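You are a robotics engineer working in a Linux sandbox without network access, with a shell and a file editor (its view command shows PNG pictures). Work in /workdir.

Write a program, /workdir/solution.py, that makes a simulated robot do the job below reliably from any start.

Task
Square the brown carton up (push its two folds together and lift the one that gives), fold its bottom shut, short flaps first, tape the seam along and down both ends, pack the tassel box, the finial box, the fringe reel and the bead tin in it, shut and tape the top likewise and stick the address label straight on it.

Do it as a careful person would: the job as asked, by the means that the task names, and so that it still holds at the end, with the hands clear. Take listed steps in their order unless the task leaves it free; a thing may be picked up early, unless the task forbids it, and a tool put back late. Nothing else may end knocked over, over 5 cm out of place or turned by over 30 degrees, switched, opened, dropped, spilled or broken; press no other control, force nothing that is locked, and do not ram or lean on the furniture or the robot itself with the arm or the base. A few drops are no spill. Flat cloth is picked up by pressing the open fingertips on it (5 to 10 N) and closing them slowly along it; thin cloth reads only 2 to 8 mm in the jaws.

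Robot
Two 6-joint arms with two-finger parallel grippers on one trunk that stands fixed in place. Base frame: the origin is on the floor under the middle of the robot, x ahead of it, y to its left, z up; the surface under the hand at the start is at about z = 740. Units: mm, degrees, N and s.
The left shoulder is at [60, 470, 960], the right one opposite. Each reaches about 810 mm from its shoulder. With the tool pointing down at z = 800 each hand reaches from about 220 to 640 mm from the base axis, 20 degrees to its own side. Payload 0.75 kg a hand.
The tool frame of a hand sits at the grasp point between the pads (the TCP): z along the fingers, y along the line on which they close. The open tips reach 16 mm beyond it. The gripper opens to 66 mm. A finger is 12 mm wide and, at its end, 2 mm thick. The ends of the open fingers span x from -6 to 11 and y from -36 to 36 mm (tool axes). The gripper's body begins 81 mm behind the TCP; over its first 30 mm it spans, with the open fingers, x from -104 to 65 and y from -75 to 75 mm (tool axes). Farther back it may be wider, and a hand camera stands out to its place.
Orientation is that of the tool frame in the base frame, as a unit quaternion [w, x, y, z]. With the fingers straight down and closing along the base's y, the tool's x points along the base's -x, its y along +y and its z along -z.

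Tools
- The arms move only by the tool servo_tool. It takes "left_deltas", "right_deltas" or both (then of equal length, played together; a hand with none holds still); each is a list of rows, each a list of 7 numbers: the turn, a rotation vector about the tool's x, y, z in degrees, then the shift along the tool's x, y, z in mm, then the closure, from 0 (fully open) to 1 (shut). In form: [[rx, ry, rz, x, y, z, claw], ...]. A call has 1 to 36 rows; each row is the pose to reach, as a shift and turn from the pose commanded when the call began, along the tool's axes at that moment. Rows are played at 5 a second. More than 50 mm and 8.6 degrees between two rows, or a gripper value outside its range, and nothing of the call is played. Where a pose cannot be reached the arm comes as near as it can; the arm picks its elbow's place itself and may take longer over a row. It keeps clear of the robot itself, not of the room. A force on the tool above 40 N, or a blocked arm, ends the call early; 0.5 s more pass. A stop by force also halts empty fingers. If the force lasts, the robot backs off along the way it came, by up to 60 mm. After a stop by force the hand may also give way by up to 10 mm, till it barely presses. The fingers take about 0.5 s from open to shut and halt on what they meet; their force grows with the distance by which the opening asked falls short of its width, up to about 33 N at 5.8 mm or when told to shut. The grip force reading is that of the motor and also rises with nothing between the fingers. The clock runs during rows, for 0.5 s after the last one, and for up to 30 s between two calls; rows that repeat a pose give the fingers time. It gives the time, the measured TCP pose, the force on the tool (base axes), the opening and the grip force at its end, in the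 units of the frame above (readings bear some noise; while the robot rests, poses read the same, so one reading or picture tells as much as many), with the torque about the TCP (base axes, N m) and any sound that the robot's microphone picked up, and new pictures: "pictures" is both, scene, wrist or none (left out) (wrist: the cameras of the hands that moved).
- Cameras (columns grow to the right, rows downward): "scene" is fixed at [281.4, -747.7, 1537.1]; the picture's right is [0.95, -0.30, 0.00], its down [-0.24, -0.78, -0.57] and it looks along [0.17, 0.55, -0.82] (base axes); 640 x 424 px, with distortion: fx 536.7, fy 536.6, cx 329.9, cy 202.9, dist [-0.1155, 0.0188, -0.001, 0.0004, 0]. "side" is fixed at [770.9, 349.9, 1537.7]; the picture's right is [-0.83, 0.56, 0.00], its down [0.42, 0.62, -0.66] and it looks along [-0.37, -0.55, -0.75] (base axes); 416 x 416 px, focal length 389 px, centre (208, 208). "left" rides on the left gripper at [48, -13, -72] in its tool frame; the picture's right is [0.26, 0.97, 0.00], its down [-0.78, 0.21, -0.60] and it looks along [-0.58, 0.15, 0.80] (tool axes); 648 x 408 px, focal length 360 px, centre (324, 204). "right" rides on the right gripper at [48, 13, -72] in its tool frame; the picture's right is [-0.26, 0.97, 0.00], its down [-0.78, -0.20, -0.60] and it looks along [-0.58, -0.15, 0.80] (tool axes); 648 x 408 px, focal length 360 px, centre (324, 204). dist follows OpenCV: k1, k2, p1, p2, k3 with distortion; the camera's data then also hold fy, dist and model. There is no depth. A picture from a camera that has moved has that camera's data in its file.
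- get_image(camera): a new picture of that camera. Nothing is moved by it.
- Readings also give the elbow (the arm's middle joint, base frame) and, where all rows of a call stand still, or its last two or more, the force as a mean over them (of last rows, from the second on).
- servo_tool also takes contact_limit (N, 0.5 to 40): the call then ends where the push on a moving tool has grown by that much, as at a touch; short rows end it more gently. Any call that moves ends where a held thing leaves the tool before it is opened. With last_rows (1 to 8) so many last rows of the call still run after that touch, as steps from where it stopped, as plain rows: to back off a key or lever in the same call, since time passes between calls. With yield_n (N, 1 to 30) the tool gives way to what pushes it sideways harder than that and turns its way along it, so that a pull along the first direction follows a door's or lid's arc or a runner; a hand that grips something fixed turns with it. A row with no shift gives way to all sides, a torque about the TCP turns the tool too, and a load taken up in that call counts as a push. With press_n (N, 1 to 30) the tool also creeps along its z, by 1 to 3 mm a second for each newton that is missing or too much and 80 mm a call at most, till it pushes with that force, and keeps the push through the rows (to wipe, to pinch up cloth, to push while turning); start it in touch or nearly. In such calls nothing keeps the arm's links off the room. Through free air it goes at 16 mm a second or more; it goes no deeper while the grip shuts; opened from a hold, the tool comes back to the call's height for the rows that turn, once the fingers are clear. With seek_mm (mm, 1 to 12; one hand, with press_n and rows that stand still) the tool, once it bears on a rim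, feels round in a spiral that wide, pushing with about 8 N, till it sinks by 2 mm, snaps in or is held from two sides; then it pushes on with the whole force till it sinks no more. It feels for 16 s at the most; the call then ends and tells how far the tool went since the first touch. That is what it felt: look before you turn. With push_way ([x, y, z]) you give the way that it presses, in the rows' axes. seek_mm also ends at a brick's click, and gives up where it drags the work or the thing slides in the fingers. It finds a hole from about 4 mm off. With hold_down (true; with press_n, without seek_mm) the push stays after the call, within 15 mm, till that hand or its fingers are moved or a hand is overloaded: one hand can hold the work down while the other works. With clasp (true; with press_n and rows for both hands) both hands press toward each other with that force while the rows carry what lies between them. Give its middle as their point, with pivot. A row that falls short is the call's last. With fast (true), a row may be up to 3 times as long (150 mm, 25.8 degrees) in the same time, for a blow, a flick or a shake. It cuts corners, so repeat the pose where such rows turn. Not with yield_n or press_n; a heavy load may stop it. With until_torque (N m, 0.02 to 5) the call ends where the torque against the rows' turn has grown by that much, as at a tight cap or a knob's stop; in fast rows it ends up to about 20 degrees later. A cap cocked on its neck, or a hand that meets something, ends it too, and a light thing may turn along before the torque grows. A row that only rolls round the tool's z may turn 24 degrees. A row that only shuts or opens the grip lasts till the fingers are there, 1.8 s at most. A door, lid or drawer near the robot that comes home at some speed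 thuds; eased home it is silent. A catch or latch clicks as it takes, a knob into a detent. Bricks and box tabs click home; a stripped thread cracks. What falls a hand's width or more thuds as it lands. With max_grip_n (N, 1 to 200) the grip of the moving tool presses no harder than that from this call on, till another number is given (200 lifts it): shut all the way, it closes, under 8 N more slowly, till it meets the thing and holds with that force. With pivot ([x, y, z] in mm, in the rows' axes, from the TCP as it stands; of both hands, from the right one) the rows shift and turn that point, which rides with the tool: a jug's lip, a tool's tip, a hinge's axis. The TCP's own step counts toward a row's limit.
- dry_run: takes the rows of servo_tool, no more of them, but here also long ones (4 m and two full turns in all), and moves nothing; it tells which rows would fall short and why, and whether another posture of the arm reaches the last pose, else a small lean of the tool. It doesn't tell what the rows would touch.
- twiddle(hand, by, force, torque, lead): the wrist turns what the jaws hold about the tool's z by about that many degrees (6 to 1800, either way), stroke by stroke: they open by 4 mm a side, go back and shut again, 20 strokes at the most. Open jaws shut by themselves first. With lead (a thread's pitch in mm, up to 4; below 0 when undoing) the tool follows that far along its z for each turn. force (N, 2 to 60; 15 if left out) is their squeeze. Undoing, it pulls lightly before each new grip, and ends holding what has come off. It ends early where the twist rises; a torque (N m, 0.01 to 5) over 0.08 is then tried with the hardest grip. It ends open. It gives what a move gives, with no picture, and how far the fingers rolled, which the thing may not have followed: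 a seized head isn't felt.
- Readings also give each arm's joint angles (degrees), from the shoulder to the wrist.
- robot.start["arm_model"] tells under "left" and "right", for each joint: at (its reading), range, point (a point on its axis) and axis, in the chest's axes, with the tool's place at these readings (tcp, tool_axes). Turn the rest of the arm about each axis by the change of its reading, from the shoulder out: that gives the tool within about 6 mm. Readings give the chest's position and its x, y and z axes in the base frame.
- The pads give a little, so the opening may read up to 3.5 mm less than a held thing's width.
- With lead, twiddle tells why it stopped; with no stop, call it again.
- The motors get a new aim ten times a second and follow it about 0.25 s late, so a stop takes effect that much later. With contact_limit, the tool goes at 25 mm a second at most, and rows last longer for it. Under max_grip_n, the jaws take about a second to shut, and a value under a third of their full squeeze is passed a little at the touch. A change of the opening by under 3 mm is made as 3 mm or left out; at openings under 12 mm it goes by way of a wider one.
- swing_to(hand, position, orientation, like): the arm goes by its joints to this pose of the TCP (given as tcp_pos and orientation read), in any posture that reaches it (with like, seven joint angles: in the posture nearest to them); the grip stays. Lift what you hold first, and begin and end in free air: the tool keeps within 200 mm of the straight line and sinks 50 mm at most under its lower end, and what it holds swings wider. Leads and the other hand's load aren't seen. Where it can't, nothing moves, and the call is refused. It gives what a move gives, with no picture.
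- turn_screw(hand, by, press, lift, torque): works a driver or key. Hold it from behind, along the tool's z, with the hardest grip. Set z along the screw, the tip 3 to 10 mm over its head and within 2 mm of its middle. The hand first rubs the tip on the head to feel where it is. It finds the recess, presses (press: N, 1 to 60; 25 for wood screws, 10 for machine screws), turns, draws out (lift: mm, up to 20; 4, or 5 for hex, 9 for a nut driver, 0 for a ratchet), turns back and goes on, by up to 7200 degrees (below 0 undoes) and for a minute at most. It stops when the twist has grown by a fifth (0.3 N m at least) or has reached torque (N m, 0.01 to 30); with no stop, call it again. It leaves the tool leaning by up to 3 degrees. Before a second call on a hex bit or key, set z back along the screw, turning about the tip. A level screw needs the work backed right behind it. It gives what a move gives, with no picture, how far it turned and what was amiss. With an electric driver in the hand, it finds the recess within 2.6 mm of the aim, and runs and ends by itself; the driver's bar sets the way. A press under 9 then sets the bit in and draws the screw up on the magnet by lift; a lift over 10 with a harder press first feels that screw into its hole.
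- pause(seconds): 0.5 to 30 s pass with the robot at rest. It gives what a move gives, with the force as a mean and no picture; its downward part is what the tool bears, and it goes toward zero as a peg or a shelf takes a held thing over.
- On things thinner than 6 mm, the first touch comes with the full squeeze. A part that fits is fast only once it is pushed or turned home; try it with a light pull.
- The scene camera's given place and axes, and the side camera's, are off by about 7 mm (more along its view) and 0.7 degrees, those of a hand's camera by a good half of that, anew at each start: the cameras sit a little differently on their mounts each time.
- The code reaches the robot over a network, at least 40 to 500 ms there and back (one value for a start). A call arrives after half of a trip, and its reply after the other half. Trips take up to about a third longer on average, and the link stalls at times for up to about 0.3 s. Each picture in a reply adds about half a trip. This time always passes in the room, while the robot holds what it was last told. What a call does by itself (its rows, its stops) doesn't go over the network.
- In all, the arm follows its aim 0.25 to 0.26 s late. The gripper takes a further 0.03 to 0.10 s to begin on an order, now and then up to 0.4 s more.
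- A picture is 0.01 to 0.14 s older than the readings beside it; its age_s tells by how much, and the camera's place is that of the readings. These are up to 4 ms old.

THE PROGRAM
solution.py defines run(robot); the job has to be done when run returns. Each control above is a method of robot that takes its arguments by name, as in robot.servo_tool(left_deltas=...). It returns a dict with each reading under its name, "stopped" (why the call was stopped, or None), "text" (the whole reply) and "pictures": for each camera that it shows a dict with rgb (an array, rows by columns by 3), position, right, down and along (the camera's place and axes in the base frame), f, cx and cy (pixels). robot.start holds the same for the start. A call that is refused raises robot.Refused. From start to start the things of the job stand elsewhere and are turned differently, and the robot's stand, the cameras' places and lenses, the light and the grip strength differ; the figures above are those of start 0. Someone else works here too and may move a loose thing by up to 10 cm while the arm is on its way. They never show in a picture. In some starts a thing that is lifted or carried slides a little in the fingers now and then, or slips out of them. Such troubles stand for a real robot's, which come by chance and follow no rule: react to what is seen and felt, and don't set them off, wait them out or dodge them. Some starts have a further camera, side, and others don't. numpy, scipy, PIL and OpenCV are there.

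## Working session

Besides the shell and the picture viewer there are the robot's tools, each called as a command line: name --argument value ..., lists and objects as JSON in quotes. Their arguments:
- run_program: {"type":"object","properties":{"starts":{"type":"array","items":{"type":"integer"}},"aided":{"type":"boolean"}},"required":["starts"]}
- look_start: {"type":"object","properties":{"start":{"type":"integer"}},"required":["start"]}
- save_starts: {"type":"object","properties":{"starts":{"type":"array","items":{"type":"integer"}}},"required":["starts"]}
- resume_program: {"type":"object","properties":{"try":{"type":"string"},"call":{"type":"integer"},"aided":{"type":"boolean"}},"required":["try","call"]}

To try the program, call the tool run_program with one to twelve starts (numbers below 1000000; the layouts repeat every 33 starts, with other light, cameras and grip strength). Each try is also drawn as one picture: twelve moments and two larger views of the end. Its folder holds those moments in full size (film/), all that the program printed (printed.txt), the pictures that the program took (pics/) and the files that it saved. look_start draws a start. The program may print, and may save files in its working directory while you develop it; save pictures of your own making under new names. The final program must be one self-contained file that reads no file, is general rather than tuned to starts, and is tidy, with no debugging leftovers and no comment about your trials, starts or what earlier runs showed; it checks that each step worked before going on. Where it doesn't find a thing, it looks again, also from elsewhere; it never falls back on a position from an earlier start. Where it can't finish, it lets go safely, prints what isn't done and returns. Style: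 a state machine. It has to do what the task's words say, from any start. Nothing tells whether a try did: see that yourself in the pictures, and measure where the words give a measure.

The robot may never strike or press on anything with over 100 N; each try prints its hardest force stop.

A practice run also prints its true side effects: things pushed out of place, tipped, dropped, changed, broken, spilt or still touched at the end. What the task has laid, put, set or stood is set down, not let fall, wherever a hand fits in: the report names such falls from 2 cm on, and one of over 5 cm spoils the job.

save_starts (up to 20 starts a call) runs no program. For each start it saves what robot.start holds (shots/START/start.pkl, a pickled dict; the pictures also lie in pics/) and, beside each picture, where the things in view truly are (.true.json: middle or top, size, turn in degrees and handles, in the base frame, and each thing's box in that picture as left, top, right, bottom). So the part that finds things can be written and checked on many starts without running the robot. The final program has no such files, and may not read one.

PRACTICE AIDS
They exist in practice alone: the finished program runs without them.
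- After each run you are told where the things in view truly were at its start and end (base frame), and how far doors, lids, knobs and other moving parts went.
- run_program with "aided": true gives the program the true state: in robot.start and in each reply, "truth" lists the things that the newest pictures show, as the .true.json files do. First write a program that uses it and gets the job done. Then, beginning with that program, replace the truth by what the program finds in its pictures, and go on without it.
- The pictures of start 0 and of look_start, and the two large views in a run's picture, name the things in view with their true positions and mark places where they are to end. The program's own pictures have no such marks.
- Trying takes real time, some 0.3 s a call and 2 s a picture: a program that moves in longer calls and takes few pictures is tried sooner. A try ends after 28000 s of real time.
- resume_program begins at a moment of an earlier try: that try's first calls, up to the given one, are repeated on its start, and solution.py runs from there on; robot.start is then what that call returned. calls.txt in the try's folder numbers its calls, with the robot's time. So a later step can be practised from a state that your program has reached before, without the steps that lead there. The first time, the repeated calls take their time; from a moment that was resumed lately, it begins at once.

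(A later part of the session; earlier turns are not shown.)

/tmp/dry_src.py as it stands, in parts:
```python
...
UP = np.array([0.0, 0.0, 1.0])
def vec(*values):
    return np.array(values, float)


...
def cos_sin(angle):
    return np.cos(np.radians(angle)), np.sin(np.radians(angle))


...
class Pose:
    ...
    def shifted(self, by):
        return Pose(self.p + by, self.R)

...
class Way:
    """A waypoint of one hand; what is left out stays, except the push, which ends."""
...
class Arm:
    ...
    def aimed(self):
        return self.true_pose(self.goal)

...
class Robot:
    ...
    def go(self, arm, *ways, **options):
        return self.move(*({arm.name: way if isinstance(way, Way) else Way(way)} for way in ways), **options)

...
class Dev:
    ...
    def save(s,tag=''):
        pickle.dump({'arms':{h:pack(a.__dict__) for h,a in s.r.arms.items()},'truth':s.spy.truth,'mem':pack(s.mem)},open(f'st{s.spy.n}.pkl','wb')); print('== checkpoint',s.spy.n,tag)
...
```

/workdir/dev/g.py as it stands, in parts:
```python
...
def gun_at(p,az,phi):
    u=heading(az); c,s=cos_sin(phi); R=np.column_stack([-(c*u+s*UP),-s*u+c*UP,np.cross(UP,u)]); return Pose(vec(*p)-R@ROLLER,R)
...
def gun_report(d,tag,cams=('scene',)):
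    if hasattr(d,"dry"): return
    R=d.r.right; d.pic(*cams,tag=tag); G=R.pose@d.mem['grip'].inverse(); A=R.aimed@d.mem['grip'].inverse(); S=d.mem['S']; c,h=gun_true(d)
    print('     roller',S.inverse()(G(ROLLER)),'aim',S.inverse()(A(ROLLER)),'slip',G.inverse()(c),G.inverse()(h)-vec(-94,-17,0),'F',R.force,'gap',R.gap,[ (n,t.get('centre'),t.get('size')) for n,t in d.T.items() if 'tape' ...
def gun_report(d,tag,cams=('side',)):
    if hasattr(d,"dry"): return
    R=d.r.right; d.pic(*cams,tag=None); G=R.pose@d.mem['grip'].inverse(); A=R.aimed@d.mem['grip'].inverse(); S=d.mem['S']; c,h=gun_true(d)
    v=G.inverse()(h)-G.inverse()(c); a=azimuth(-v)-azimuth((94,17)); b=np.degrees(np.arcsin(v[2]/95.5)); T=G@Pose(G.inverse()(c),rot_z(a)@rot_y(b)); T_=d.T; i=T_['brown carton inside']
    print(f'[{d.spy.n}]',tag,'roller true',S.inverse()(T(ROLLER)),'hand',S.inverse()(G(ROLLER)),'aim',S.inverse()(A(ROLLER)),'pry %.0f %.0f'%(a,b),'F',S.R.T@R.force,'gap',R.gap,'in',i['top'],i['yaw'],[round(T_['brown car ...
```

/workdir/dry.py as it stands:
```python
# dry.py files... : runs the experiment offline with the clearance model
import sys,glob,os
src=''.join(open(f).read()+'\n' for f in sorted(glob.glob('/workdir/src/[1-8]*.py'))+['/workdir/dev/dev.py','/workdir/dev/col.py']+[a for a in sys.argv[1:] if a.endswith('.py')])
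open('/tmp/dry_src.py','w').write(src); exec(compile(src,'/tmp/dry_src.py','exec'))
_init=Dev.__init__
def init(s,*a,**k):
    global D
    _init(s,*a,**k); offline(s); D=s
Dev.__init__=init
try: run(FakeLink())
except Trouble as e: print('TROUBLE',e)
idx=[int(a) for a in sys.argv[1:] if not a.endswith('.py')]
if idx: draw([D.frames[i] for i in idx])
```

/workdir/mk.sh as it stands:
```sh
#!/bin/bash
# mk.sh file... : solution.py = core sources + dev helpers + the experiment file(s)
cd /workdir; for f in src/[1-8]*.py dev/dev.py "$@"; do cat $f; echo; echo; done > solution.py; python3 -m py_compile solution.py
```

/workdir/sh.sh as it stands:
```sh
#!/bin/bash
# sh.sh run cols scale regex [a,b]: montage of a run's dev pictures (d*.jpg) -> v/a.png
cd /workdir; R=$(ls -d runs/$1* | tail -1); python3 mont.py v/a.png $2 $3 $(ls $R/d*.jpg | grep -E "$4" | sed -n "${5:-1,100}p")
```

```bash
cd /workdir; cat dev/col.py; cat truth.py; cat lib/cam.py; cat lib/cal0.py; cat zoom.py mont.py
```

```text
# ---------------------------------------------------------------- offline clearance model
def _box(lo,hi,step=10):
    ax=[np.linspace(a,b,max(2,int(np.ceil((b-a)/step))+1)) for a,b in zip(lo,hi)]
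    g=np.stack(np.meshgrid(*ax,indexing='ij'),-1); m=np.zeros(g.shape[:3],bool); m[[0,-1]]=1; m[:,[0,-1]]=1; m[:,:,[0,-1]]=1
    return g[m]
_BODY={'rail':_box((-22,-75,-111),(22,75,-81)),'d405':_box((-104,-24,-135),(-25,24,-81)),'cam':_box((22,-35,-105),(65,35,-62)),'motor':_box((-25,-30,-200),(30,30,-111))}
def hand_points(gap):
    P=dict(_BODY); f=[]
    for z in np.linspace(16,-81,14):
        t=(16-z)/97
        for s in (1,-1):
            for x in np.linspace(-6-14*t,6+14*t,3):
                for y in (gap/2,gap/2+2+20*t): f.append((x,s*y,z))
    f=np.array(f); P['tip']=f[f[:,2]>10]; P['finger']=f[f[:,2]<=10]
    return P
def arm_points(arm,q):
    ax,pts,tool=arm.chain(q+arm.errors[:6]); out=[]
    for a,b in ((pts[1],pts[2]),(pts[2],pts[3])):
        d=unit(b-a); R=axes_zy(d,ax[1])
        for t in np.linspace(0,1,16):
            for an in range(0,360,45): out.append(a+t*(b-a)+30*R@heading(an)+arm.errors[6:9])
    return np.array(out)
def carton_plates(K,theta=90,fl=None):
    "K: origin walls' centre, ex->left wall, ey->back, ez->top; fl: flap angles inward"
    fl=fl or {}; c,s=cos_sin(theta); w=vec(-c,s,0)*173.5; e=vec(243.5,0,0); out={}
    for n,mid,along,L in (('f',-w/2,vec(1,0,0),240),('r',-e/2,-unit(w),170),('b',w/2,vec(-1,0,0),240),('l',e/2,unit(w),170)):
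        inn=np.cross(UP,along); R=np.column_stack([along,inn,UP])
        out[n+'w']=(K@Pose(mid,R),vec(L/2,1.75,50.5))
        for t,sg in (('t',1),('b',-1)):
            a=fl.get(n+t,0); Rf=R@rot_x(-sg*a)
            out[n+t]=(K@Pose(mid+sg*(51 if L>200 else 47)*UP+sg*42.5*Rf[:,2],Rf),vec(L/2-3,1.75,42.5))
    return out
def box_dist(P,pose,half):
    d=np.abs(pose.inverse()(P))-half
    return np.linalg.norm(np.maximum(d,0),axis=1)+np.minimum(d.max(1),0)
class FakeLink:
    class Refused(Exception): pass
    start={}
    def __getattr__(s,k): return lambda **kw:{'stopped':None,'text':'','pictures':{kw.get('camera'):{'rgb':np.zeros((4,4,3),np.uint8)}}}
def offline(d,limit=12):
    "turns a Dev into a dry one; d.obst() gives {name:(pose,half)}"
    r=d.r; d.dry=True; d.frames=[]; d.extra={}
    def obst():
        o={'table':(Pose((500,0,640)),vec(2000,2000,100)),'platform':(Pose((0,0,783)),vec(215,700,50))}; o.update(d.extra)
        if d.mem.get('K') is not None and not d.mem.get('held'): o.update(carton_plates(d.mem['K'],d.mem.get('th',90),d.mem.get('fl')))
        return o
    def move(*legs,speed=150.,spin=35.,may_stop=False,**kw):
        arms,rows=r.plan(legs,speed,spin); worst={}; O=obst(); room={}; assert spin<=39 and speed<=220
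        for i,row in enumerate(rows):
            for a in arms: a.goal,a.gap_goal,a.push=row[a.name]; a.read=a.goal; a.gap=a.gap_goal; room[a.name[0]]=min(room.get(a.name[0],99),round(a.room(a.goal)))
            cl={}
            for a in r.arms.values():
                T=a.aimed; cl[a.name]={k:T(v) for k,v in hand_points(a.gap_goal).items()}; cl[a.name]['arm']=arm_points(a,a.goal)
                for k,v in getattr(a,'carry',{}).items(): cl[a.name][k]=T(v)
                for k,P in cl[a.name].items():
                    for n,(p,h) in O.items():
                        if a in arms:
                            x=box_dist(P,p,h).min(); key=f'{a.name[0]}.{k}/{n}'
                            if x<(limit if k not in('tip','finger') else 2) and x<worst.get(key,(99,))[0]: worst[key]=(round(x),i)
            from scipy.spatial import cKDTree
            for k,P in cl['left'].items():
                tr=cKDTree(P)
                for k2,Q in cl['right'].items():
                    x=tr.query(Q,distance_upper_bound=30)[0].min()
                    if x<worst.get(f'l.{k}/r.{k2}',(20,))[0]: worst[f'l.{k}/r.{k2}']=(round(x),i)
        d.spy.n+=(len(rows)+35)//36
        print(f'~{d.spy.n} rows {len(rows)} room {room}',' '.join(f'{k}:{v[0]}@{v[1]}' for k,v in sorted(worst.items(),key=lambda kv:kv[1])[:9]))
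        d.frames.append(({a.name:(a,a.goal,a.gap_goal) for a in r.arms.values()},O))
        return {'stopped':None}
    def swing(a,q): move({a.name:Way(q)})
    r.move=move; r.swing=swing
    d.pic=lambda *a,**k:None; d.save=lambda *a,**k:None; d.show=lambda hs=HANDS,tag='':print('   j',*[r.arms[h].goal.round().astype(int) for h in hs])
def draw(frames,out='/workdir/v/a.png',centre=(400,-50,900),scale=0.62):
    views=[np.array([[0,-1,0],[-1,0,0.]]),np.array([[0,-1,0],[0,0,-1.]]),np.array([[1,0,0],[0,0,-1.]])]; cols=[]
    for arms,O in frames:
        col=[]
        for V in views:
            im=np.full((330,400,3),255,np.uint8); pr=lambda P:((np.asarray(P)-centre)@V.T*scale+(200,165)).round().astype(int)
            for n,(p,h) in O.items():
                C=pr(p(np.array([[i,j,k] for i in(-1,1) for j in(-1,1) for k in(-1,1)])*h))
                for i in range(8):
                    for b in(1,2,4):
                        if not i&b: cv2.line(im,tuple(map(int,C[i])),tuple(map(int,C[i|b])),(30,110,170) if len(n)==2 else (150,150,150),1)
            for h,(a,q,gap) in arms.items():
                T=a.true_pose(q); c=(200,0,0) if h=='left' else (0,0,200)
                for P in [T(v) for v in [*hand_points(gap).values(),*getattr(a,'carry',{}).values()]]+[arm_points(a,q)]:
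                    for u,v in pr(P):
                        if 0<=u<400 and 0<=v<330: im[v,u]=c
            cv2.rectangle(im,(0,0),(399,329),(0,0,0)); col.append(im)
        cols.append(np.hstack(col))
    cv2.imwrite(out,np.vstack(cols))
def gun_points():
    a=np.radians(np.arange(0,360,15)); ring=lambda x,y,r,zs:np.array([(x+r*np.cos(t),y+r*np.sin(t),z) for t in a for z in zs])
    return {'roll':ring(32,7.5,55,(-29,0,25)),'roller':ring(141.5,-50.5,12,(-25,0,25)),'handle':_box((-153,-30,-15),(-30,-4,15)),'plate':_box((0,-55,-29),(135,-22,-26))}
import json,glob,pickle,sys
def things(s):
    T={}
    for f in glob.glob(f'/workdir/shots/{s}/pics/*.true.json'):
        for t in json.load(open(f))['things']: T.setdefault(t['name'],t)
    return T
if __name__=='__main__':
    for s in range(33):
        T=things(s)
        if not T: continue
        st=pickle.load(open(f'shots/{s}/start.pkl','rb'))
        print(s,list(st['pictures']),st['chest position'],st['chest axes'][0],st['left_tcp_pos'],st['right_tcp_pos'])
        for n,t in T.items():
            if 'flap' in n or 'wall' in n: continue
            print('   ',n,t.get('centre',t.get('top')),t.get('size'),t.get('yaw'),t.get('tilt'),t.get('foot_top_z'),t.get('handles',''))
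import numpy as np, json, cv2
def load(f):
    c=json.load(open(f+'.json')); c={k:(np.array(v,float) if isinstance(v,list) else v) for k,v in c.items()}
    c['rgb']=cv2.imread(f+'.png')[:,:,::-1].copy(); return c
def proj(c,P):
    d=np.asarray(P,float)-c['position']; z=d@c['along']; x=d@c['right']/z; y=d@c['down']/z
    if 'dist' in c:
        k1,k2,p1,p2,k3=c['dist']; r=x*x+y*y; g=1+r*(k1+r*(k2+r*k3))
        x,y=x*g+2*p1*x*y+p2*(r+2*x*x),y*g+p1*(r+2*y*y)+2*p2*x*y
    return np.stack([c['f']*x+c['cx'],c.get('fy',c['f'])*y+c['cy']],-1)
def ray(c,uv):
    uv=np.asarray(uv,float); x0=(uv[...,0]-c['cx'])/c['f']; y0=(uv[...,1]-c['cy'])/c.get('fy',c['f']); x,y=x0,y0
    if 'dist' in c:
        k1,k2,p1,p2,k3=c['dist']
        for i in range(12):
            r=x*x+y*y; g=1+r*(k1+r*(k2+r*k3))
            x,y=(x0-2*p1*x*y-p2*(r+2*x*x))/g,(y0-p1*(r+2*y*y)-2*p2*x*y)/g
    return x[...,None]*c['right']+y[...,None]*c['down']+c['along']
def hit(c,uv,z):
    d=ray(c,uv); return c['position']+d*((z-c['position'][2])/d[...,2])[...,None]
def rect(c,o,ex,ey,n,m,res):
    u,v=np.meshgrid(np.arange(n)*res,np.arange(m)*res)
    P=np.asarray(o)+u[...,None]*np.asarray(ex)+v[...,None]*np.asarray(ey); q=proj(c,P).astype(np.float32)
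    return cv2.remap(c['rgb'],q[...,0]-.5,q[...,1]-.5,cv2.INTER_CUBIC)
import sys; sys.path.insert(0,'/workdir/lib')
from cam import *; from kin import *; import pickle
from scipy.optimize import least_squares
from scipy.ndimage import map_coordinates
def zt(Y): return np.where(Y>-50,747.5+(120-Y)*5.5/170,753.5)
def model(g):
    a,b,yl,yr,s,ys=g
    L=[] # p0,p1,outward,kind
    for sx in (-1,1):
        L+=[((sx*a,yl-s-4),(sx*a,ys+8),(sx,0),0),((sx*b,ys-8),(sx*b,yr+s+4),(sx,0),0),
            ((sx*54,yl-s),(sx*(a-4),yl-s),(0,1),0),((sx*56,yr+s),(sx*(b-4),yr+s),(0,-1),0),((sx*56,ys),(sx*(a-4),ys),(0,1),1)]
    L+=[((-44,yl),(44,yl),(0,1),0),((-46,yr),(46,yr),(0,-1),0)]
    P=[];N=[];K=[]
    for k,(p0,p1,n,kind) in enumerate(L):
        m=[16,22,8,8,8,16,22,8,8,8,8,8][k]
        for t in np.linspace(0,1,m):
            p=V(*p0)*(1-t)+V(*p1)*t; P.append([*p,zt(p[1])]); N.append([*n,0]); K.append(kind)
    return np.array(P,float),np.array(N,float),np.array(K)
def search(c,P,N,K,S,mask):
    q=proj(c,P); t=proj(c,P+np.cross(N,[0,0,1]))-q; t/=np.linalg.norm(t,axis=1)[:,None]
    n=np.c_[t[:,1],-t[:,0]]; n*=np.sign(np.sum(n*(proj(c,P+N)-q),1))[:,None]
    s=np.arange(-S-2,S+2.1,.5); im=c['rgb'].astype(np.float32); f=cv2.GaussianBlur(im[...,0]*1.3-im[...,2],(0,0),.7)
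    X=q[:,None]+s[None,:,None]*n[:,None]
    pr=sum(map_coordinates(f,[X[...,1]+k*t[:,1:]-.5,X[...,0]+k*t[:,:1]-.5],order=1,mode='nearest') for k in(-2,0,2))/3
    bad=map_coordinates(mask.astype(float),[X[...,1],X[...,0]],order=0,cval=1).max(1)>0
    g=pr[:,:-2]-pr[:,2:]; out=np.zeros(len(P)); ok=~bad&((P-c['position'])@c['along']>50)
    for i in np.where(ok)[0]:
        if K[i]:
            k=np.argmin(pr[i,2:-2])+2; th=(pr[i,k]+np.percentile(pr[i],85))/2
            w=np.clip(th-pr[i],0,None)*(abs(s-s[k])<7); ok[i]=th-pr[i,k]>15; out[i]=(w@s)/max(w.sum(),1e-6)
        else:
            gi=g[i]; pk=np.where((gi[1:-1]>=gi[2:])&(gi[1:-1]>gi[:-2])&(gi[1:-1]>max(10,.45*gi.max())))[0]+1
            if not len(pk): ok[i]=False; continue
            k=pk[0]; out[i]=s[k+1]+.25*(gi[k-1]-gi[k+1])/(gi[k-1]-2*gi[k]+gi[k+1])
    return ok,q+out[:,None]*n,n
def camat(c,p,R,p2,R2):
    D=R2@R.T; d=dict(c); d['position']=p2+D@(c['position']-p)
    for k in('right','down','along'): d[k]=D@c[k]
    return d
# zoom.py RUN regex x0 y0 x1 y1 scale cols : crops of a run's dev pictures -> v/a.png
import sys,glob,re,cv2,numpy as np
run,rx=sys.argv[1:3]; x0,y0,x1,y1=map(int,sys.argv[3:7]); sc=float(sys.argv[7]); cols=int(sys.argv[8])
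fs=[f for f in sorted(glob.glob(f'/workdir/runs/{run}*/d*.jpg')) if re.search(rx,f.split('/')[-1])]; ims=[]
for f in fs:
    a=cv2.resize(cv2.imread(f)[y0:y1,x0:x1],None,fx=sc,fy=sc,interpolation=cv2.INTER_CUBIC); cv2.putText(a,f.split('/')[-1][2:-4],(2,12),0,.4,(0,255,255)); ims.append(a)
while len(ims)%cols: ims.append(ims[0]*0)
cv2.imwrite('/workdir/v/a.png',np.vstack([np.hstack(ims[i:i+cols]) for i in range(0,len(ims),cols)]))
import sys
from PIL import Image, ImageDraw
def mont(out,files,cols=2,scale=1.0):
    ims=[Image.open(f).convert('RGB') for f in files]
    ims=[i.resize((int(i.width*scale),int(i.height*scale)),Image.LANCZOS) for i in ims]
    w=max(i.width for i in ims);h=max(i.height for i in ims)
    rows=(len(ims)+cols-1)//cols
    W=Image.new('RGB',(w*cols,h*rows))
    d=ImageDraw.Draw(W)
    for k,i in enumerate(ims):
        W.paste(i,((k%cols)*w,(k//cols)*h)); d.text(((k%cols)*w+3,(k//cols)*h+3),'/'.join(files[k].split('/')[-3:]).replace('/pics','').replace('.png',''),fill=(255,255,0))
    W.save(out)
if __name__=='__main__':
    mont(sys.argv[1],sys.argv[4:],int(sys.argv[2]),float(sys.argv[3]))
```

View /workdir/start0/pics/000_scene.png

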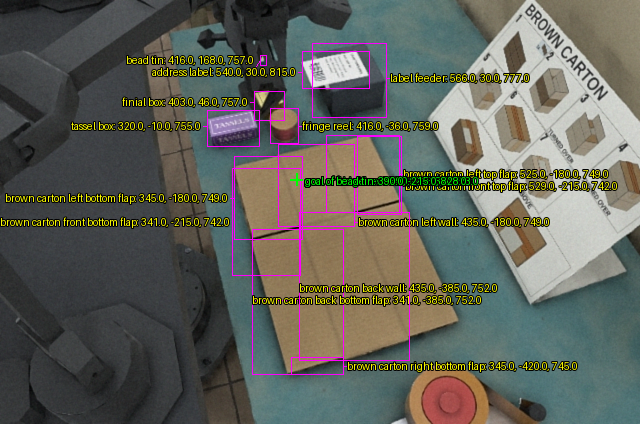

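```bash
cd /workdir; ls runs/034_start18 runs/034_start18/film; cat runs/034_start18/printed.txt | head -60
```

```text
runs/034_start18:
calls.txt
d0187_right_.jpg
d0189_side_.jpg
d0191_side_.jpg
d0193_side_.jpg
d0194_right_.jpg
d0196_side_.jpg
d0197_left_.jpg
film
film.png
pics
printed.txt
solution.py
st194.pkl

runs/034_start18/film:
00_361s.png
01_361s.png
02_361s.png
03_361s.png
04_361s.png
05_361s.png
06_379s.png
07_379s.png
08_379s.png
09_379s.png
10_379s.png
11_379s.png
[189] lift roller true [-0.4 -2.7 22.6] hand [-0.1  2.1 24.8] aim [-0. -0. 30.] pry 0 3 F [  2.4   0.1 -10.9] gap 21.8 in [398.0, -104.0, 921.0] -87.0 [90, 90] []
[191] lift roller true [-1.6 -3.7 51.5] hand [-1.   0.5 55.2] aim [ 0. -0. 60.] pry 0 3 F [  0.6   0.1 -11.5] gap 21.8 in [398.0, -104.0, 921.0] -87.0 [90, 90] []
   ! 192 servo_tool ['heard: snap']
[194] away roller true [-233.3   -5.3  -23.3] hand [-229.2   -0.3  -21.6] aim [-230.    0.  -20.] pry 1 3 F [ 0.3 -1.7  1. ] gap 21.8 in [398.0, -104.0, 921.0] -87.0 [90, 90] []
== checkpoint 194 
[197] free roller true [-233.2   -5.5  -24.3] hand [-230.5   -0.6  -21.9] aim [-230.    0.  -20.] pry 1 3 F [-0.2 -0.6 -0.5] gap 21.8 in [395.0, -100.0, 921.0] -87.0 [90, 90] []
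```

```bash
cd /workdir; cat > dev/e2.py <<'EOF'
def run(robot):
    d=Dev(robot,state=(32,176)); r=d.r; L,R=r.left,r.right; S=d.mem['S']; grip=d.mem['grip']
    def w(x,z,phi,n=0,f=0,t=0):
        c,s=cos_sin(n); return Way(gun_at(S((x,3,z+4)),93,phi)@grip,push=S.R@(f*vec(c,0,-s)+t*vec(s,0,c)))
    r.go(R,w(-134,-25,95,0,3,1),w(-134,-5,95,0,3,1),w(-128,6,95,35,3,1),speed=30); gun_report(d,'notch'); d.save()
    r.go(R,w(-124,15,95,0,2,0),speed=20); gun_report(d,'rise')
    r.go(R,w(-121,12,95,90,4,1),speed=20); gun_report(d,'down')
    r.go(R,w(-10,12,95,90,4,1),speed=40); gun_report(d,'along'); d.save()
    r.go(L,Way(L.aimed.shifted(30*UP)),Way(L.aimed.shifted(vec(-20,230,130))),speed=100)
    r.go(R,w(70,12,100,90,4,1),speed=40); gun_report(d,'end',('side','scene')); d.save()
    for phi in (120,132,142,150,158):
        r.go(R,w(70,12,phi,90,3,0),speed=40); gun_report(d,f'tilt{phi}')
    r.go(R,w(70,70,140),w(-100,130,110),speed=60); gun_report(d,'off',('side','scene','left')); d.save()
EOF
python3 dry.py dev/g.py dev/e2.py; ./mk.sh dev/g.py dev/e2.py
```

```text
~177 rows 13 room {'r': 38} 
~178 rows 3 room {'r': 38} 
~179 rows 2 room {'r': 38} 
~180 rows 14 room {'r': 39} 
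~181 rows 15 room {'l': 38} 
~182 rows 8 room {'r': 44} 
~183 rows 9 room {'r': 46} 
~184 rows 6 room {'r': 42} 
TROUBLE the right arm cannot reach [ 398. -204. 1043.]
```

resume_program --try "032_start18" --call 176 --aided true

```text
start 18: the program crashed; ended at 379 s after 16 calls; force stops 0; side effects: order gun is still touched; picture: runs/035_start18/film.png
truly, at the start (base frame, mm): brown carton middle [435.0, -115.0, 742.0], turned -90.0 degrees; tassel box middle [305.0, 103.0, 755.0], turned 164.0 degrees; brown carton inside top [390.0, -115.0, 828.0], turned -90.0 degrees; finial box middle [437.0, 223.0, 757.0], turned -154.0 degrees; fringe reel middle [431.0, 52.0, 759.0], turned 13.0 degrees; bead tin middle [343.0, 252.0, 757.0], turned -142.0 degrees; address label middle [540.0, 130.0, 815.0], turned -90.0 degrees; brown carton front bottom flap middle [341.0, -115.0, 742.0], turned to 0.0 degrees (shut 90.0, open 0.0); brown carton left wall middle [435.0, -80.0, 749.0], turned to 2.0 degrees (shut 90.0, open 0.0); brown carton left bottom flap middle [345.0, -80.0, 749.0], turned to 0.0 degrees (shut 90.0, open 0.0); brown carton back wall middle [435.0, -285.0, 752.0], turned to 178.0 degrees (shut 90.0, open 0.0); brown carton back bottom flap middle [341.0, -285.0, 752.0], turned to 0.0 degrees (shut 90.0, open 0.0); brown carton left top flap middle [525.0, -80.0, 749.0], turned to 0.0 degrees (shut 90.0, open 0.0); brown carton front top flap middle [529.0, -115.0, 742.0], turned to 0.0 degrees (shut 90.0, open 0.0); brown carton back top flap middle [529.0, -285.0, 752.0], turned to 0.0 degrees (shut 90.0, open 0.0); label feeder middle [566.0, 130.0, 777.0], turned -90.0 degrees
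truly, at the end (base frame, mm): brown carton middle [310.0, -108.0, 876.0], turned -87.0 degrees; tassel box middle [300.0, 361.0, 755.0], turned -180.0 degrees; brown carton inside top [396.0, -104.0, 921.0], turned -87.0 degrees; finial box middle [437.0, 223.0, 757.0], turned -154.0 degrees; fringe reel middle [416.0, 369.0, 759.0], turned 60.0 degrees; bead tin middle [343.0, 252.0, 757.0], turned -142.0 degrees; address label middle [540.0, 130.0, 815.0], turned -90.0 degrees; red tape gun middle [392.0, -164.0, 1015.0], turned 94.0 degrees; brown carton right bottom flap middle [400.0, -183.0, 923.0], turned to 90.0 degrees (shut 90.0, open 0.0); brown carton front bottom flap middle [353.0, -106.0, 927.0], turned to 90.3 degrees (shut 90.0, open 0.0); brown carton back bottom flap middle [440.0, -103.0, 927.0], turned to 90.3 degrees (shut 90.0, open 0.0); brown carton right wall middle [402.0, -226.0, 876.0], turned to 89.6 degrees (shut 90.0, open 0.0); brown carton left bottom flap middle [393.0, -26.0, 923.0], turned to 90.0 degrees (shut 90.0, open 0.0); brown carton back wall middle [483.0, -101.0, 876.0], turned to 90.4 degrees (shut 90.0, open 0.0); brown carton left wall middle [391.0, 17.0, 876.0], turned to 89.6 degrees (shut 90.0, open 0.0); brown carton front top flap middle [310.0, -108.0, 783.0], turned to 0.1 degrees (shut 90.0, open 0.0)
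truly, parts that move: brown carton front bottom flap turns from 90 (shut) to 0 (open) degrees: 0 at the start, 0 to 90.3 on the way, 90.3 at the end; brown carton left wall turns from 90 (shut) to 0 (open) degrees: 2 at the start, 2 to 89.6 on the way, 89.6 at the end; brown carton left bottom flap turns from 90 (shut) to 0 (open) degrees: 0 at the start, 0 to 90.6 on the way, 90 at the end; brown carton back wall turns from 90 (shut) to 0 (open) degrees: 178 at the start, 90.4 to 178 on the way, 90.4 at the end; brown carton back bottom flap turns from 90 (shut) to 0 (open) degrees: 0 at the start, 0 to 90.3 on the way, 90.3 at the end; brown carton left top flap turns from 90 (shut) to 0 (open) degrees: 0 at the start, 0 to 0 on the way, -0 at the end; brown carton front top flap turns from 90 (shut) to 0 (open) degrees: 0 at the start, -1 to 0.1 on the way, 0.1 at the end; brown carton back top flap turns from 90 (shut) to 0 (open) degrees: 0 at the start, 0 to 0 on the way, 0 at the end
[178] notch roller true [-128.4   -4.7    5.9] hand [-127.8    0.4    9.2] aim [-128.    3.   10.] pry 0 3 F [-7.1  3.6 -6. ] gap 21.8 in [398.0, -104.0, 921.0] -87.0 [90, 90] []
== checkpoint 178 
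[180] rise roller true [-120.2   -2.2   11.9] hand [-119.1    2.3   15.8] aim [-124.    3.   19.] pry 1 3 F [ -5.9   5.3 -10.5] gap 21.8 in [398.0, -104.0, 921.0] -87.0 [90, 90] []
[182] down roller true [-125.4   -5.6    8.6] hand [-123.1    0.4   11.9] aim [-121.    3.   16.] pry 0 4 F [-4.3  1.  -0.5] gap 21.8 in [398.0, -104.0, 921.0] -87.0 [90, 90] []
   ! 183 servo_tool ['heard: rip, snap, rip']
[184] along roller true [-7.1 10.8 11.6] hand [-10.5   2.5  13.9] aim [-10.   3.  16.] pry -1 -1 F [-8.8  4.2 -5.5] gap 21.8 in [397.0, -104.0, 921.0] -87.0 [90, 90] []
== checkpoint 184 
[188] end roller true [74.3 10.2 10.6] hand [70.6  3.2 13.7] aim [70.  3. 16.] pry -1 -0 F [-7.4  3.5 -5.7] gap 21.8 in [396.0, -104.0, 921.0] -87.0 [90, 90] []
== checkpoint 188 
[190] tilt120 roller true [74.6 12.1 12. ] hand [69.7  4.  12.9] aim [70.  3. 16.] pry -1 -1 F [ 9.2 -6.6  0.8] gap 21.8 in [396.0, -104.0, 921.0] -87.0 [90, 90] []
[192] tilt132 roller true [73.1 10.6 14.6] hand [70.4  2.6 16.6] aim [70.  3. 16.] pry -0 -1 F [ 6.3 -3.4  2.3] gap 21.8 in [396.0, -104.0, 921.0] -87.0 [90, 90] []
Traceback (most recent call last):
  File "solution.py", line 459, in run
    r.go(R,w(70,12,phi,90,3,0),speed=40); gun_report(d,f'tilt{phi}')
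    ~~~~^^^^^^^^^^^^^^^^^^^^^^^^^^^^^^^^
  File "solution.py", line 339, in go
    return self.move(*({arm.name: way if isinstance(way, Way) else Way(way)} for way in ways), **options)
           ~~~~~~~~~^^^^^^^^^^^^^^^^^^^^^^^^^^^^^^^^^^^^^^^^^^^^^^^^^^^^^^^^^^^^^^^^^^^^^^^^^^^^^^^^^^^^^
  File "solution.py", line 316, in move
    arms, rows = self.plan(legs, speed, spin)
                 ~~~~~~~~~^^^^^^^^^^^^^^^^^^^
  File "solution.py", line 309, in plan
    raise Trouble(f"the {arm.name} arm cannot reach {np.round(arm.true_pose(q).p)}")
<run_path>.Trouble: the right arm cannot reach [ 398. -204. 1043.]
```

```bash
cd /workdir; ./sh.sh 035 4 0.8 side
```

```text
(no output)
```

View /workdir/v/a.png

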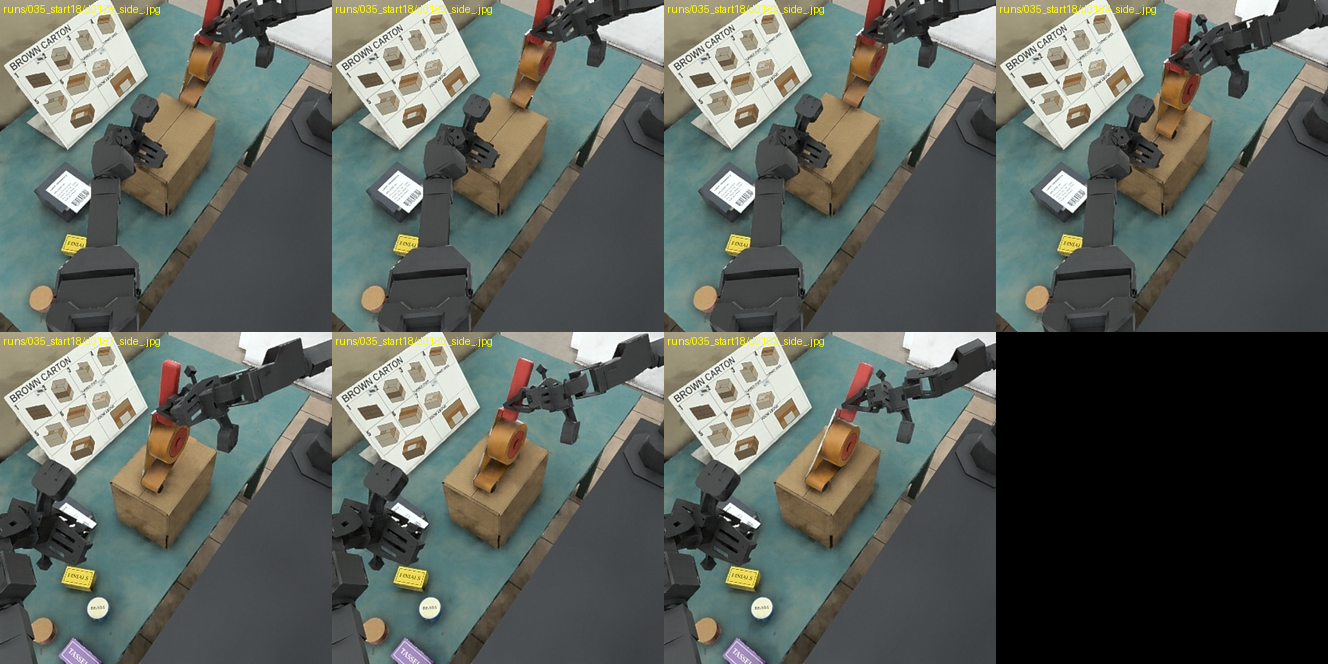

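```bash
cd /workdir; for r in 031 032 033; do echo == $r; cut -c1-190 runs/${r}_start18/printed.txt | head -40; done; tail -22 runs/035_start18/calls.txt | cut -c1-200
```

```text
== 031
[177] touch F [311.0, -108.0, 876.0] -87.0 90 in [398.0, -104.0, 921.0] -87.0 bb=90 bt=2 bw=90 fb=90 lb=90 lt=-0 lw=90 rb=90 rw=90
     roller [-137.6    0.2  -59.6] aim [-135.    0.  -55.] slip [ 4.4 -0.1  3. ] [5.3 0.7 4.5] F [-3.8 -9.2 -3.9] gap 21.8 []
== checkpoint 177 
[179] up F [311.0, -108.0, 876.0] -87.0 90 in [398.0, -104.0, 921.0] -87.0 bb=90 bt=2 bw=90 fb=90 lb=90 lt=-0 lw=90 rb=90
     roller [-135.3   -0.1   -3.8] aim [-135.    0.    0.] slip [5.6 0.8 2.6] [5.6 0.6 4.6] F [ -0.2  -1.4 -11.8] gap 21.8 []
== checkpoint 179 
   ! 180 servo_tool ['heard: rip']
[181] over F [311.0, -108.0, 876.0] -87.0 90 in [398.0, -104.0, 921.0] -87.0 bb=90 bt=2 bw=90 fb=90 lb=90 lt=-0 lw=90 rb=90
     roller [-109.5   -8.5   12.7] aim [-90.   0.  17.] slip [3.5 5.1 3.7] [ 6.3 -2.9  3.9] F [ -2.2 -13.5  -2.5] gap 22.7 []
== checkpoint 181 
[184] along F [311.0, -108.0, 876.0] -87.0 90 in [398.0, -104.0, 921.0] -87.0 bb=90 bt=2 bw=90 fb=90 lb=90 lt=-0 lw=90 rb=90
     roller [-68.2 -12.   11.2] aim [-40.   0.  17.] slip [ 0.6 14.6  3.3] [  9.6 -12.    4.5] F [ -2.1 -16.1  -3.5] gap 26.4 []
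== checkpoint 184 
== 032
[173]  r tip [ 421.6 -311.9 1053.4] err [ 1.7  1.2 -0.4] [-0.3  0.4 -0.3] F [ 0.9 -0.1  1.8] gap 21.8 j [ 38 -22 128 131 -36  69]
[174] ready F [311.0, -108.0, 876.0] -87.0 90 in [398.0, -104.0, 921.0] -87.0 bb=90 bt=2 bw=90 fb=90 lb=90 lt=-0 lw=90 rb=90 rw=90
     roller [-159.9   -0.7  -55.7] aim [-160.    0.  -55.] slip [3.2 0.2 2.9] [4.3 0.3 8.1] F [ 0.9 -0.1  1.8] gap 21.8 []
== checkpoint 174 
[176] touch F [311.0, -108.0, 876.0] -87.0 90 in [398.0, -104.0, 921.0] -87.0 bb=90 bw=90 fb=90 lb=90 lt=-0 lw=90 rb=90 rw=90
     roller [-134.9   -0.5  -58.5] aim [-135.    0.  -55.] slip [3.8 0.9 3. ] [4.  0.1 8.3] F [ -5.2 -11.   -7.3] gap 21.8 []
== checkpoint 176 
   ! 177 servo_tool ['heard: rip']
[178] up F [311.0, -108.0, 876.0] -87.0 90 in [398.0, -104.0, 921.0] -87.0 bb=90 bt=2 bw=90 fb=90 lb=90 lt=-0 lw=90 rb=90
     roller [-132.2   -3.2    2.2] aim [-135.    0.   -0.] slip [2.8 1.4 3.2] [ 3.1 -0.3  9. ] F [  0.7  -2.6 -10.6] gap 21.8 []
== checkpoint 178 
   ! 179 servo_tool ['heard: rip']
[180] over F [311.0, -108.0, 876.0] -87.0 90 in [398.0, -104.0, 921.0] -87.0 bb=90 bt=2 bw=90 fb=90 lb=90 lt=-0 lw=90 rb=90
     roller [-112.5  -14.8   14.5] aim [-90.  -0.  12.] slip [0.7 4.7 5.1] [ 2.6 -1.8  6.2] F [ -0.4 -15.5   4. ] gap 22.4 []
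== checkpoint 180 
[183] along F [311.0, -108.0, 876.0] -87.0 90 in [397.0, -104.0, 921.0] -87.0 bb=90 bt=2 bw=90 fb=90 lb=90 lt=-0 lw=90 rb=90
     roller [-70.1 -28.4  17.7] aim [-30.   0.  12.] slip [-8.7 15.7  4.8] [  1.1 -11.4   4.4] F [  2.5 -17.1   7.5] gap 27.3 []
[183]  r tip [ 434.7 -241.1 1120.6] err [ 19.4 -26.4  10.6] [-3.8 -2.6 -2.1] F [  2.5 -17.1   7.5] gap 27.3 j [ 48 -16 111 131 -46  76]
== checkpoint 183 
== 033
[180] edge roller true [-114.8   -3.6   13.2] hand [-109.9    1.    17.6] aim [-118.    0.   20.] pry 1 3 F [-3.5  3.2 -6.9] gap 21.8 in [398.0, -104.0, 921.0] -87.0 [90, 90] []
== checkpoint 180 
   ! 181 servo_tool ['heard: snap, rip']
[182] over roller true [-83.9  -4.2  12.5] hand [-81.5  -0.1  15.6] aim [-90.   0.  16.] pry 1 3 F [-7.1  3.8 -4.7] gap 21.8 in [398.0, -104.0, 921.0] -87.0 [90, 90] []
== checkpoint 182 
   ! 183 servo_tool ['heard: rip, rip']
[184] along roller true [-25.1  -3.   11.9] hand [-22.8   2.3  15.4] aim [-30.   0.  16.] pry 1 3 F [-8.5  3.8 -4.8] gap 21.8 in [398.0, -104.0, 921.0] -87.0 [90, 90] []
== checkpoint 184 
[186] along roller true [ 4.8 -2.2 11.4] hand [ 6.   3.2 15.6] aim [ 0.  0. 16.] pry 1 3 F [ 8.8 -5.   0.7] gap 21.8 in [398.0, -104.0, 921.0] -87.0 [90, 90] []
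== checkpoint 186 
171 345.8 s servo_tool
172 348.4 s servo_tool
173 356.0 s servo_tool
174 356.1 s get_image
175 357.8 s servo_tool
176 357.9 s get_image
177 361.3 s servo_tool
178 361.4 s get_image
179 362.6 s servo_tool
180 362.8 s get_image
181 363.8 s servo_tool
182 363.9 s get_image
183 367.4 s servo_tool
184 367.5 s get_image
185 371.2 s servo_tool
186 373.5 s servo_tool
187 373.8 s get_image
188 373.9 s get_image
189 376.4 s servo_tool
190 376.6 s get_image
191 378.4 s servo_tool
192 378.6 s get_image
```

```bash
cd /workdir; python3 zoom.py 034 'side|left' 100 60 300 260 3 3; ls runs/034_start18/pics | head -20
```

```text
237_side.json
237_side.png
238_right.json
238_right.png
240_side.json
240_side.png
242_side.json
242_side.png
244_side.json
244_side.png
245_right.json
245_right.png
247_side.json
247_side.png
248_left.json
248_left.png
```

View /workdir/v/a.png

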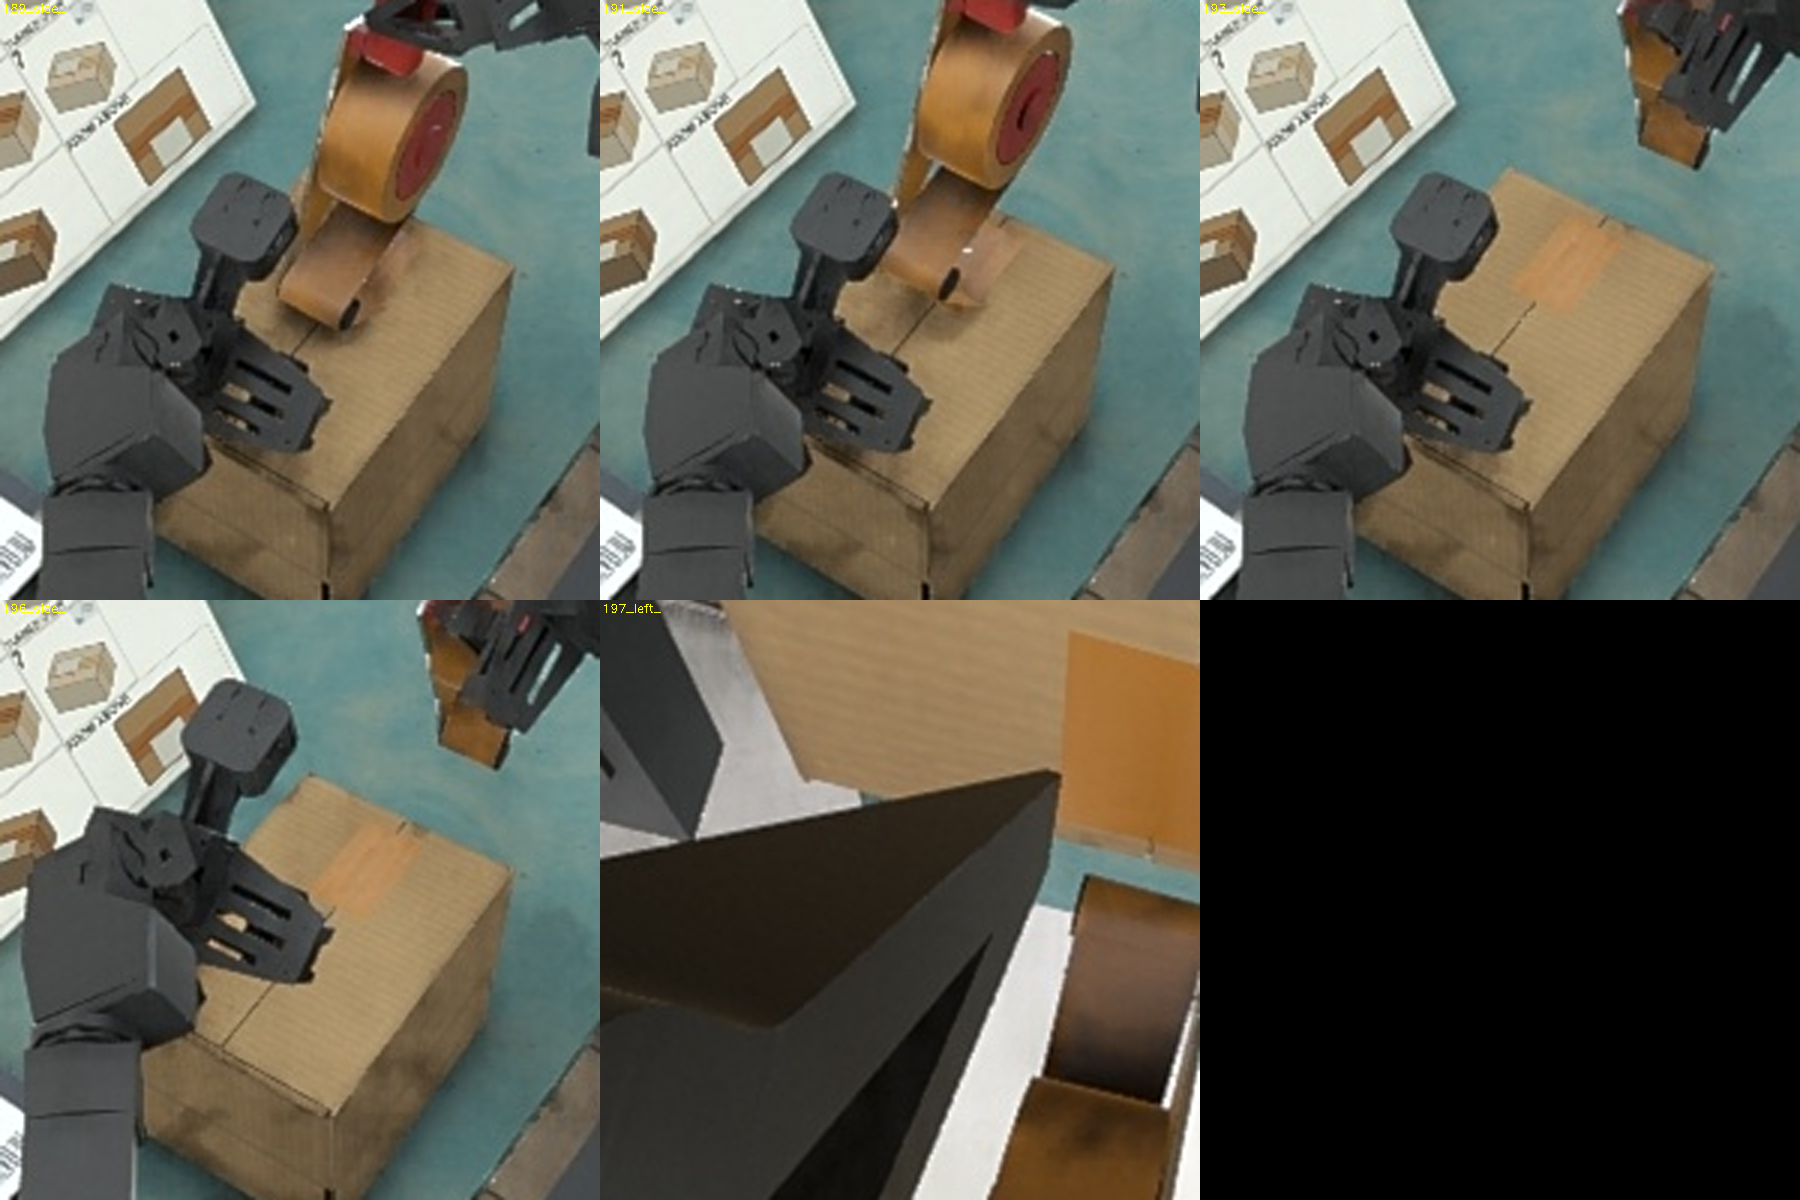

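```bash
cd /workdir; ls runs/035_start18/*.jpg runs/035_start18/film runs/033_start18/*.jpg; python3 - <<'EOF'
import cv2,numpy as np,glob
a=cv2.imread('runs/035_start18/d0188_scene_.jpg'); b=cv2.imread('runs/034_start18/d0194_right_.jpg'); c=cv2.imread('runs/034_start18/d0197_left_.jpg'); e=cv2.imread('runs/034_start18/film/11_379s.png')
f=lambda i:cv2.resize(i,(800,510),interpolation=cv2.INTER_CUBIC)
cv2.imwrite('v/a.png',np.vstack([np.hstack([f(a),f(b)]),np.hstack([f(c),f(e)])]))
EOF
```

```text
runs/033_start18/d0180_side_.jpg
runs/033_start18/d0182_side_.jpg
runs/033_start18/d0184_side_.jpg
runs/033_start18/d0186_side_.jpg
runs/035_start18/d0178_side_.jpg
runs/035_start18/d0180_side_.jpg
runs/035_start18/d0182_side_.jpg
runs/035_start18/d0184_side_.jpg
runs/035_start18/d0187_side_.jpg
runs/035_start18/d0188_scene_.jpg
runs/035_start18/d0190_side_.jpg
runs/035_start18/d0192_side_.jpg

runs/035_start18/film:
00_338s.png
01_338s.png
02_358s.png
03_358s.png
04_358s.png
05_358s.png
06_374s.png
07_374s.png
08_374s.png
09_374s.png
10_379s.png
11_379s.png
```

View /workdir/v/a.png

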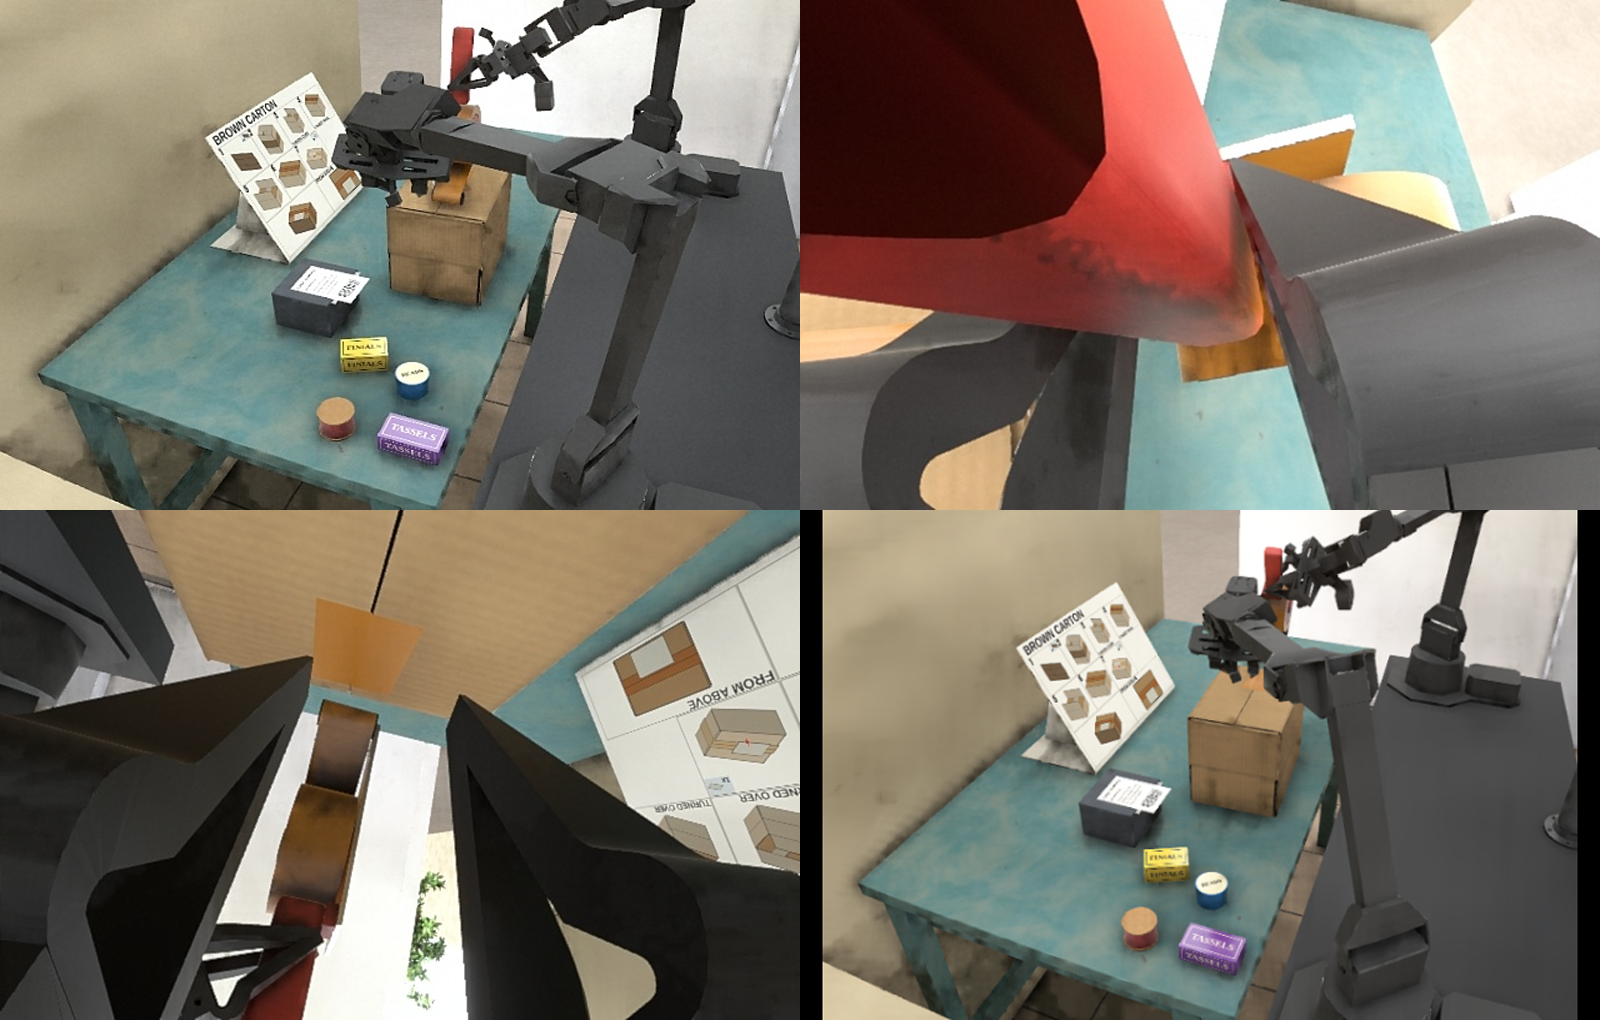

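```bash
cd /workdir; ls runs/016_start18/*.jpg runs/017_start18/*.jpg runs/018_start18/*.jpg runs/003_start0/pics runs/004_start0/pics runs/005_start18/pics | head -120 | tr '\n' ' '
```

```text
runs/016_start18/d0087_right_.jpg runs/016_start18/d0089_right_.jpg runs/016_start18/d0091_right_.jpg runs/016_start18/d0093_right_.jpg runs/016_start18/d0096_right_.jpg runs/016_start18/d0098_right_.jpg runs/016_start18/d0100_right_.jpg runs/016_start18/d0102_right_.jpg runs/016_start18/d0103_scene_.jpg runs/016_start18/d0104_side_.jpg runs/017_start18/d0096_right_.jpg runs/017_start18/d0098_right_.jpg runs/017_start18/d0100_right_.jpg runs/017_start18/d0102_right_.jpg runs/017_start18/d0104_scene_.jpg runs/017_start18/d0105_side_.jpg runs/018_start18/d0107_side_above.jpg runs/018_start18/d0108_left_above.jpg runs/018_start18/d0110_side_near.jpg  runs/003_start0/pics: 000_left.json 000_left.png 000_right.json 000_right.png 000_scene.json 000_scene.png 000_side.json 000_side.png 003_right.json 003_right.png 006_right.json 006_right.png 008_right.json 008_right.png 010_right.json 010_right.png 013_right.json 013_right.png 015_right.json 015_right.png 017_right.json 017_right.png 018_right.json 018_right.png 018_scene.json 018_scene.png  runs/004_start0/pics: 000_left.json 000_left.png 000_right.json 000_right.png 000_scene.json 000_scene.png 000_side.json 000_side.png 003_left.json 003_left.png 006_left.json 006_left.png 008_left.json 008_left.png 011_left.json 011_left.png 013_left.json 013_left.png 018_right.json 018_right.png 022_right.json 022_right.png 025_right.json 025_right.png 029_right.json 029_right.png 033_right.json 033_right.png 037_right.json 037_right.png 041_right.json 041_right.png 044_right.json 044_right.png  runs/005_start18/pics: 000_left.json 000_left.png 000_right.json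 000_right.png 000_scene.json 000_scene.png 000_side.json 000_side.png 009_left.json 009_left.png 010_right.json 010_right.png 011_scene.json 011_scene.png 012_side.json 012_side.png 014_scene.json 014_scene.png 015_side.json 015_side.png 017_scene.json 017_scene.png 018_side.json 018_side.png 020_scene.json 020_scene.png 021_side.json 021_side.png 023_scene.json 023_scene.png 024_side.json 024_side.png 026_scene.json 026_scene.png 027_side.json 
```

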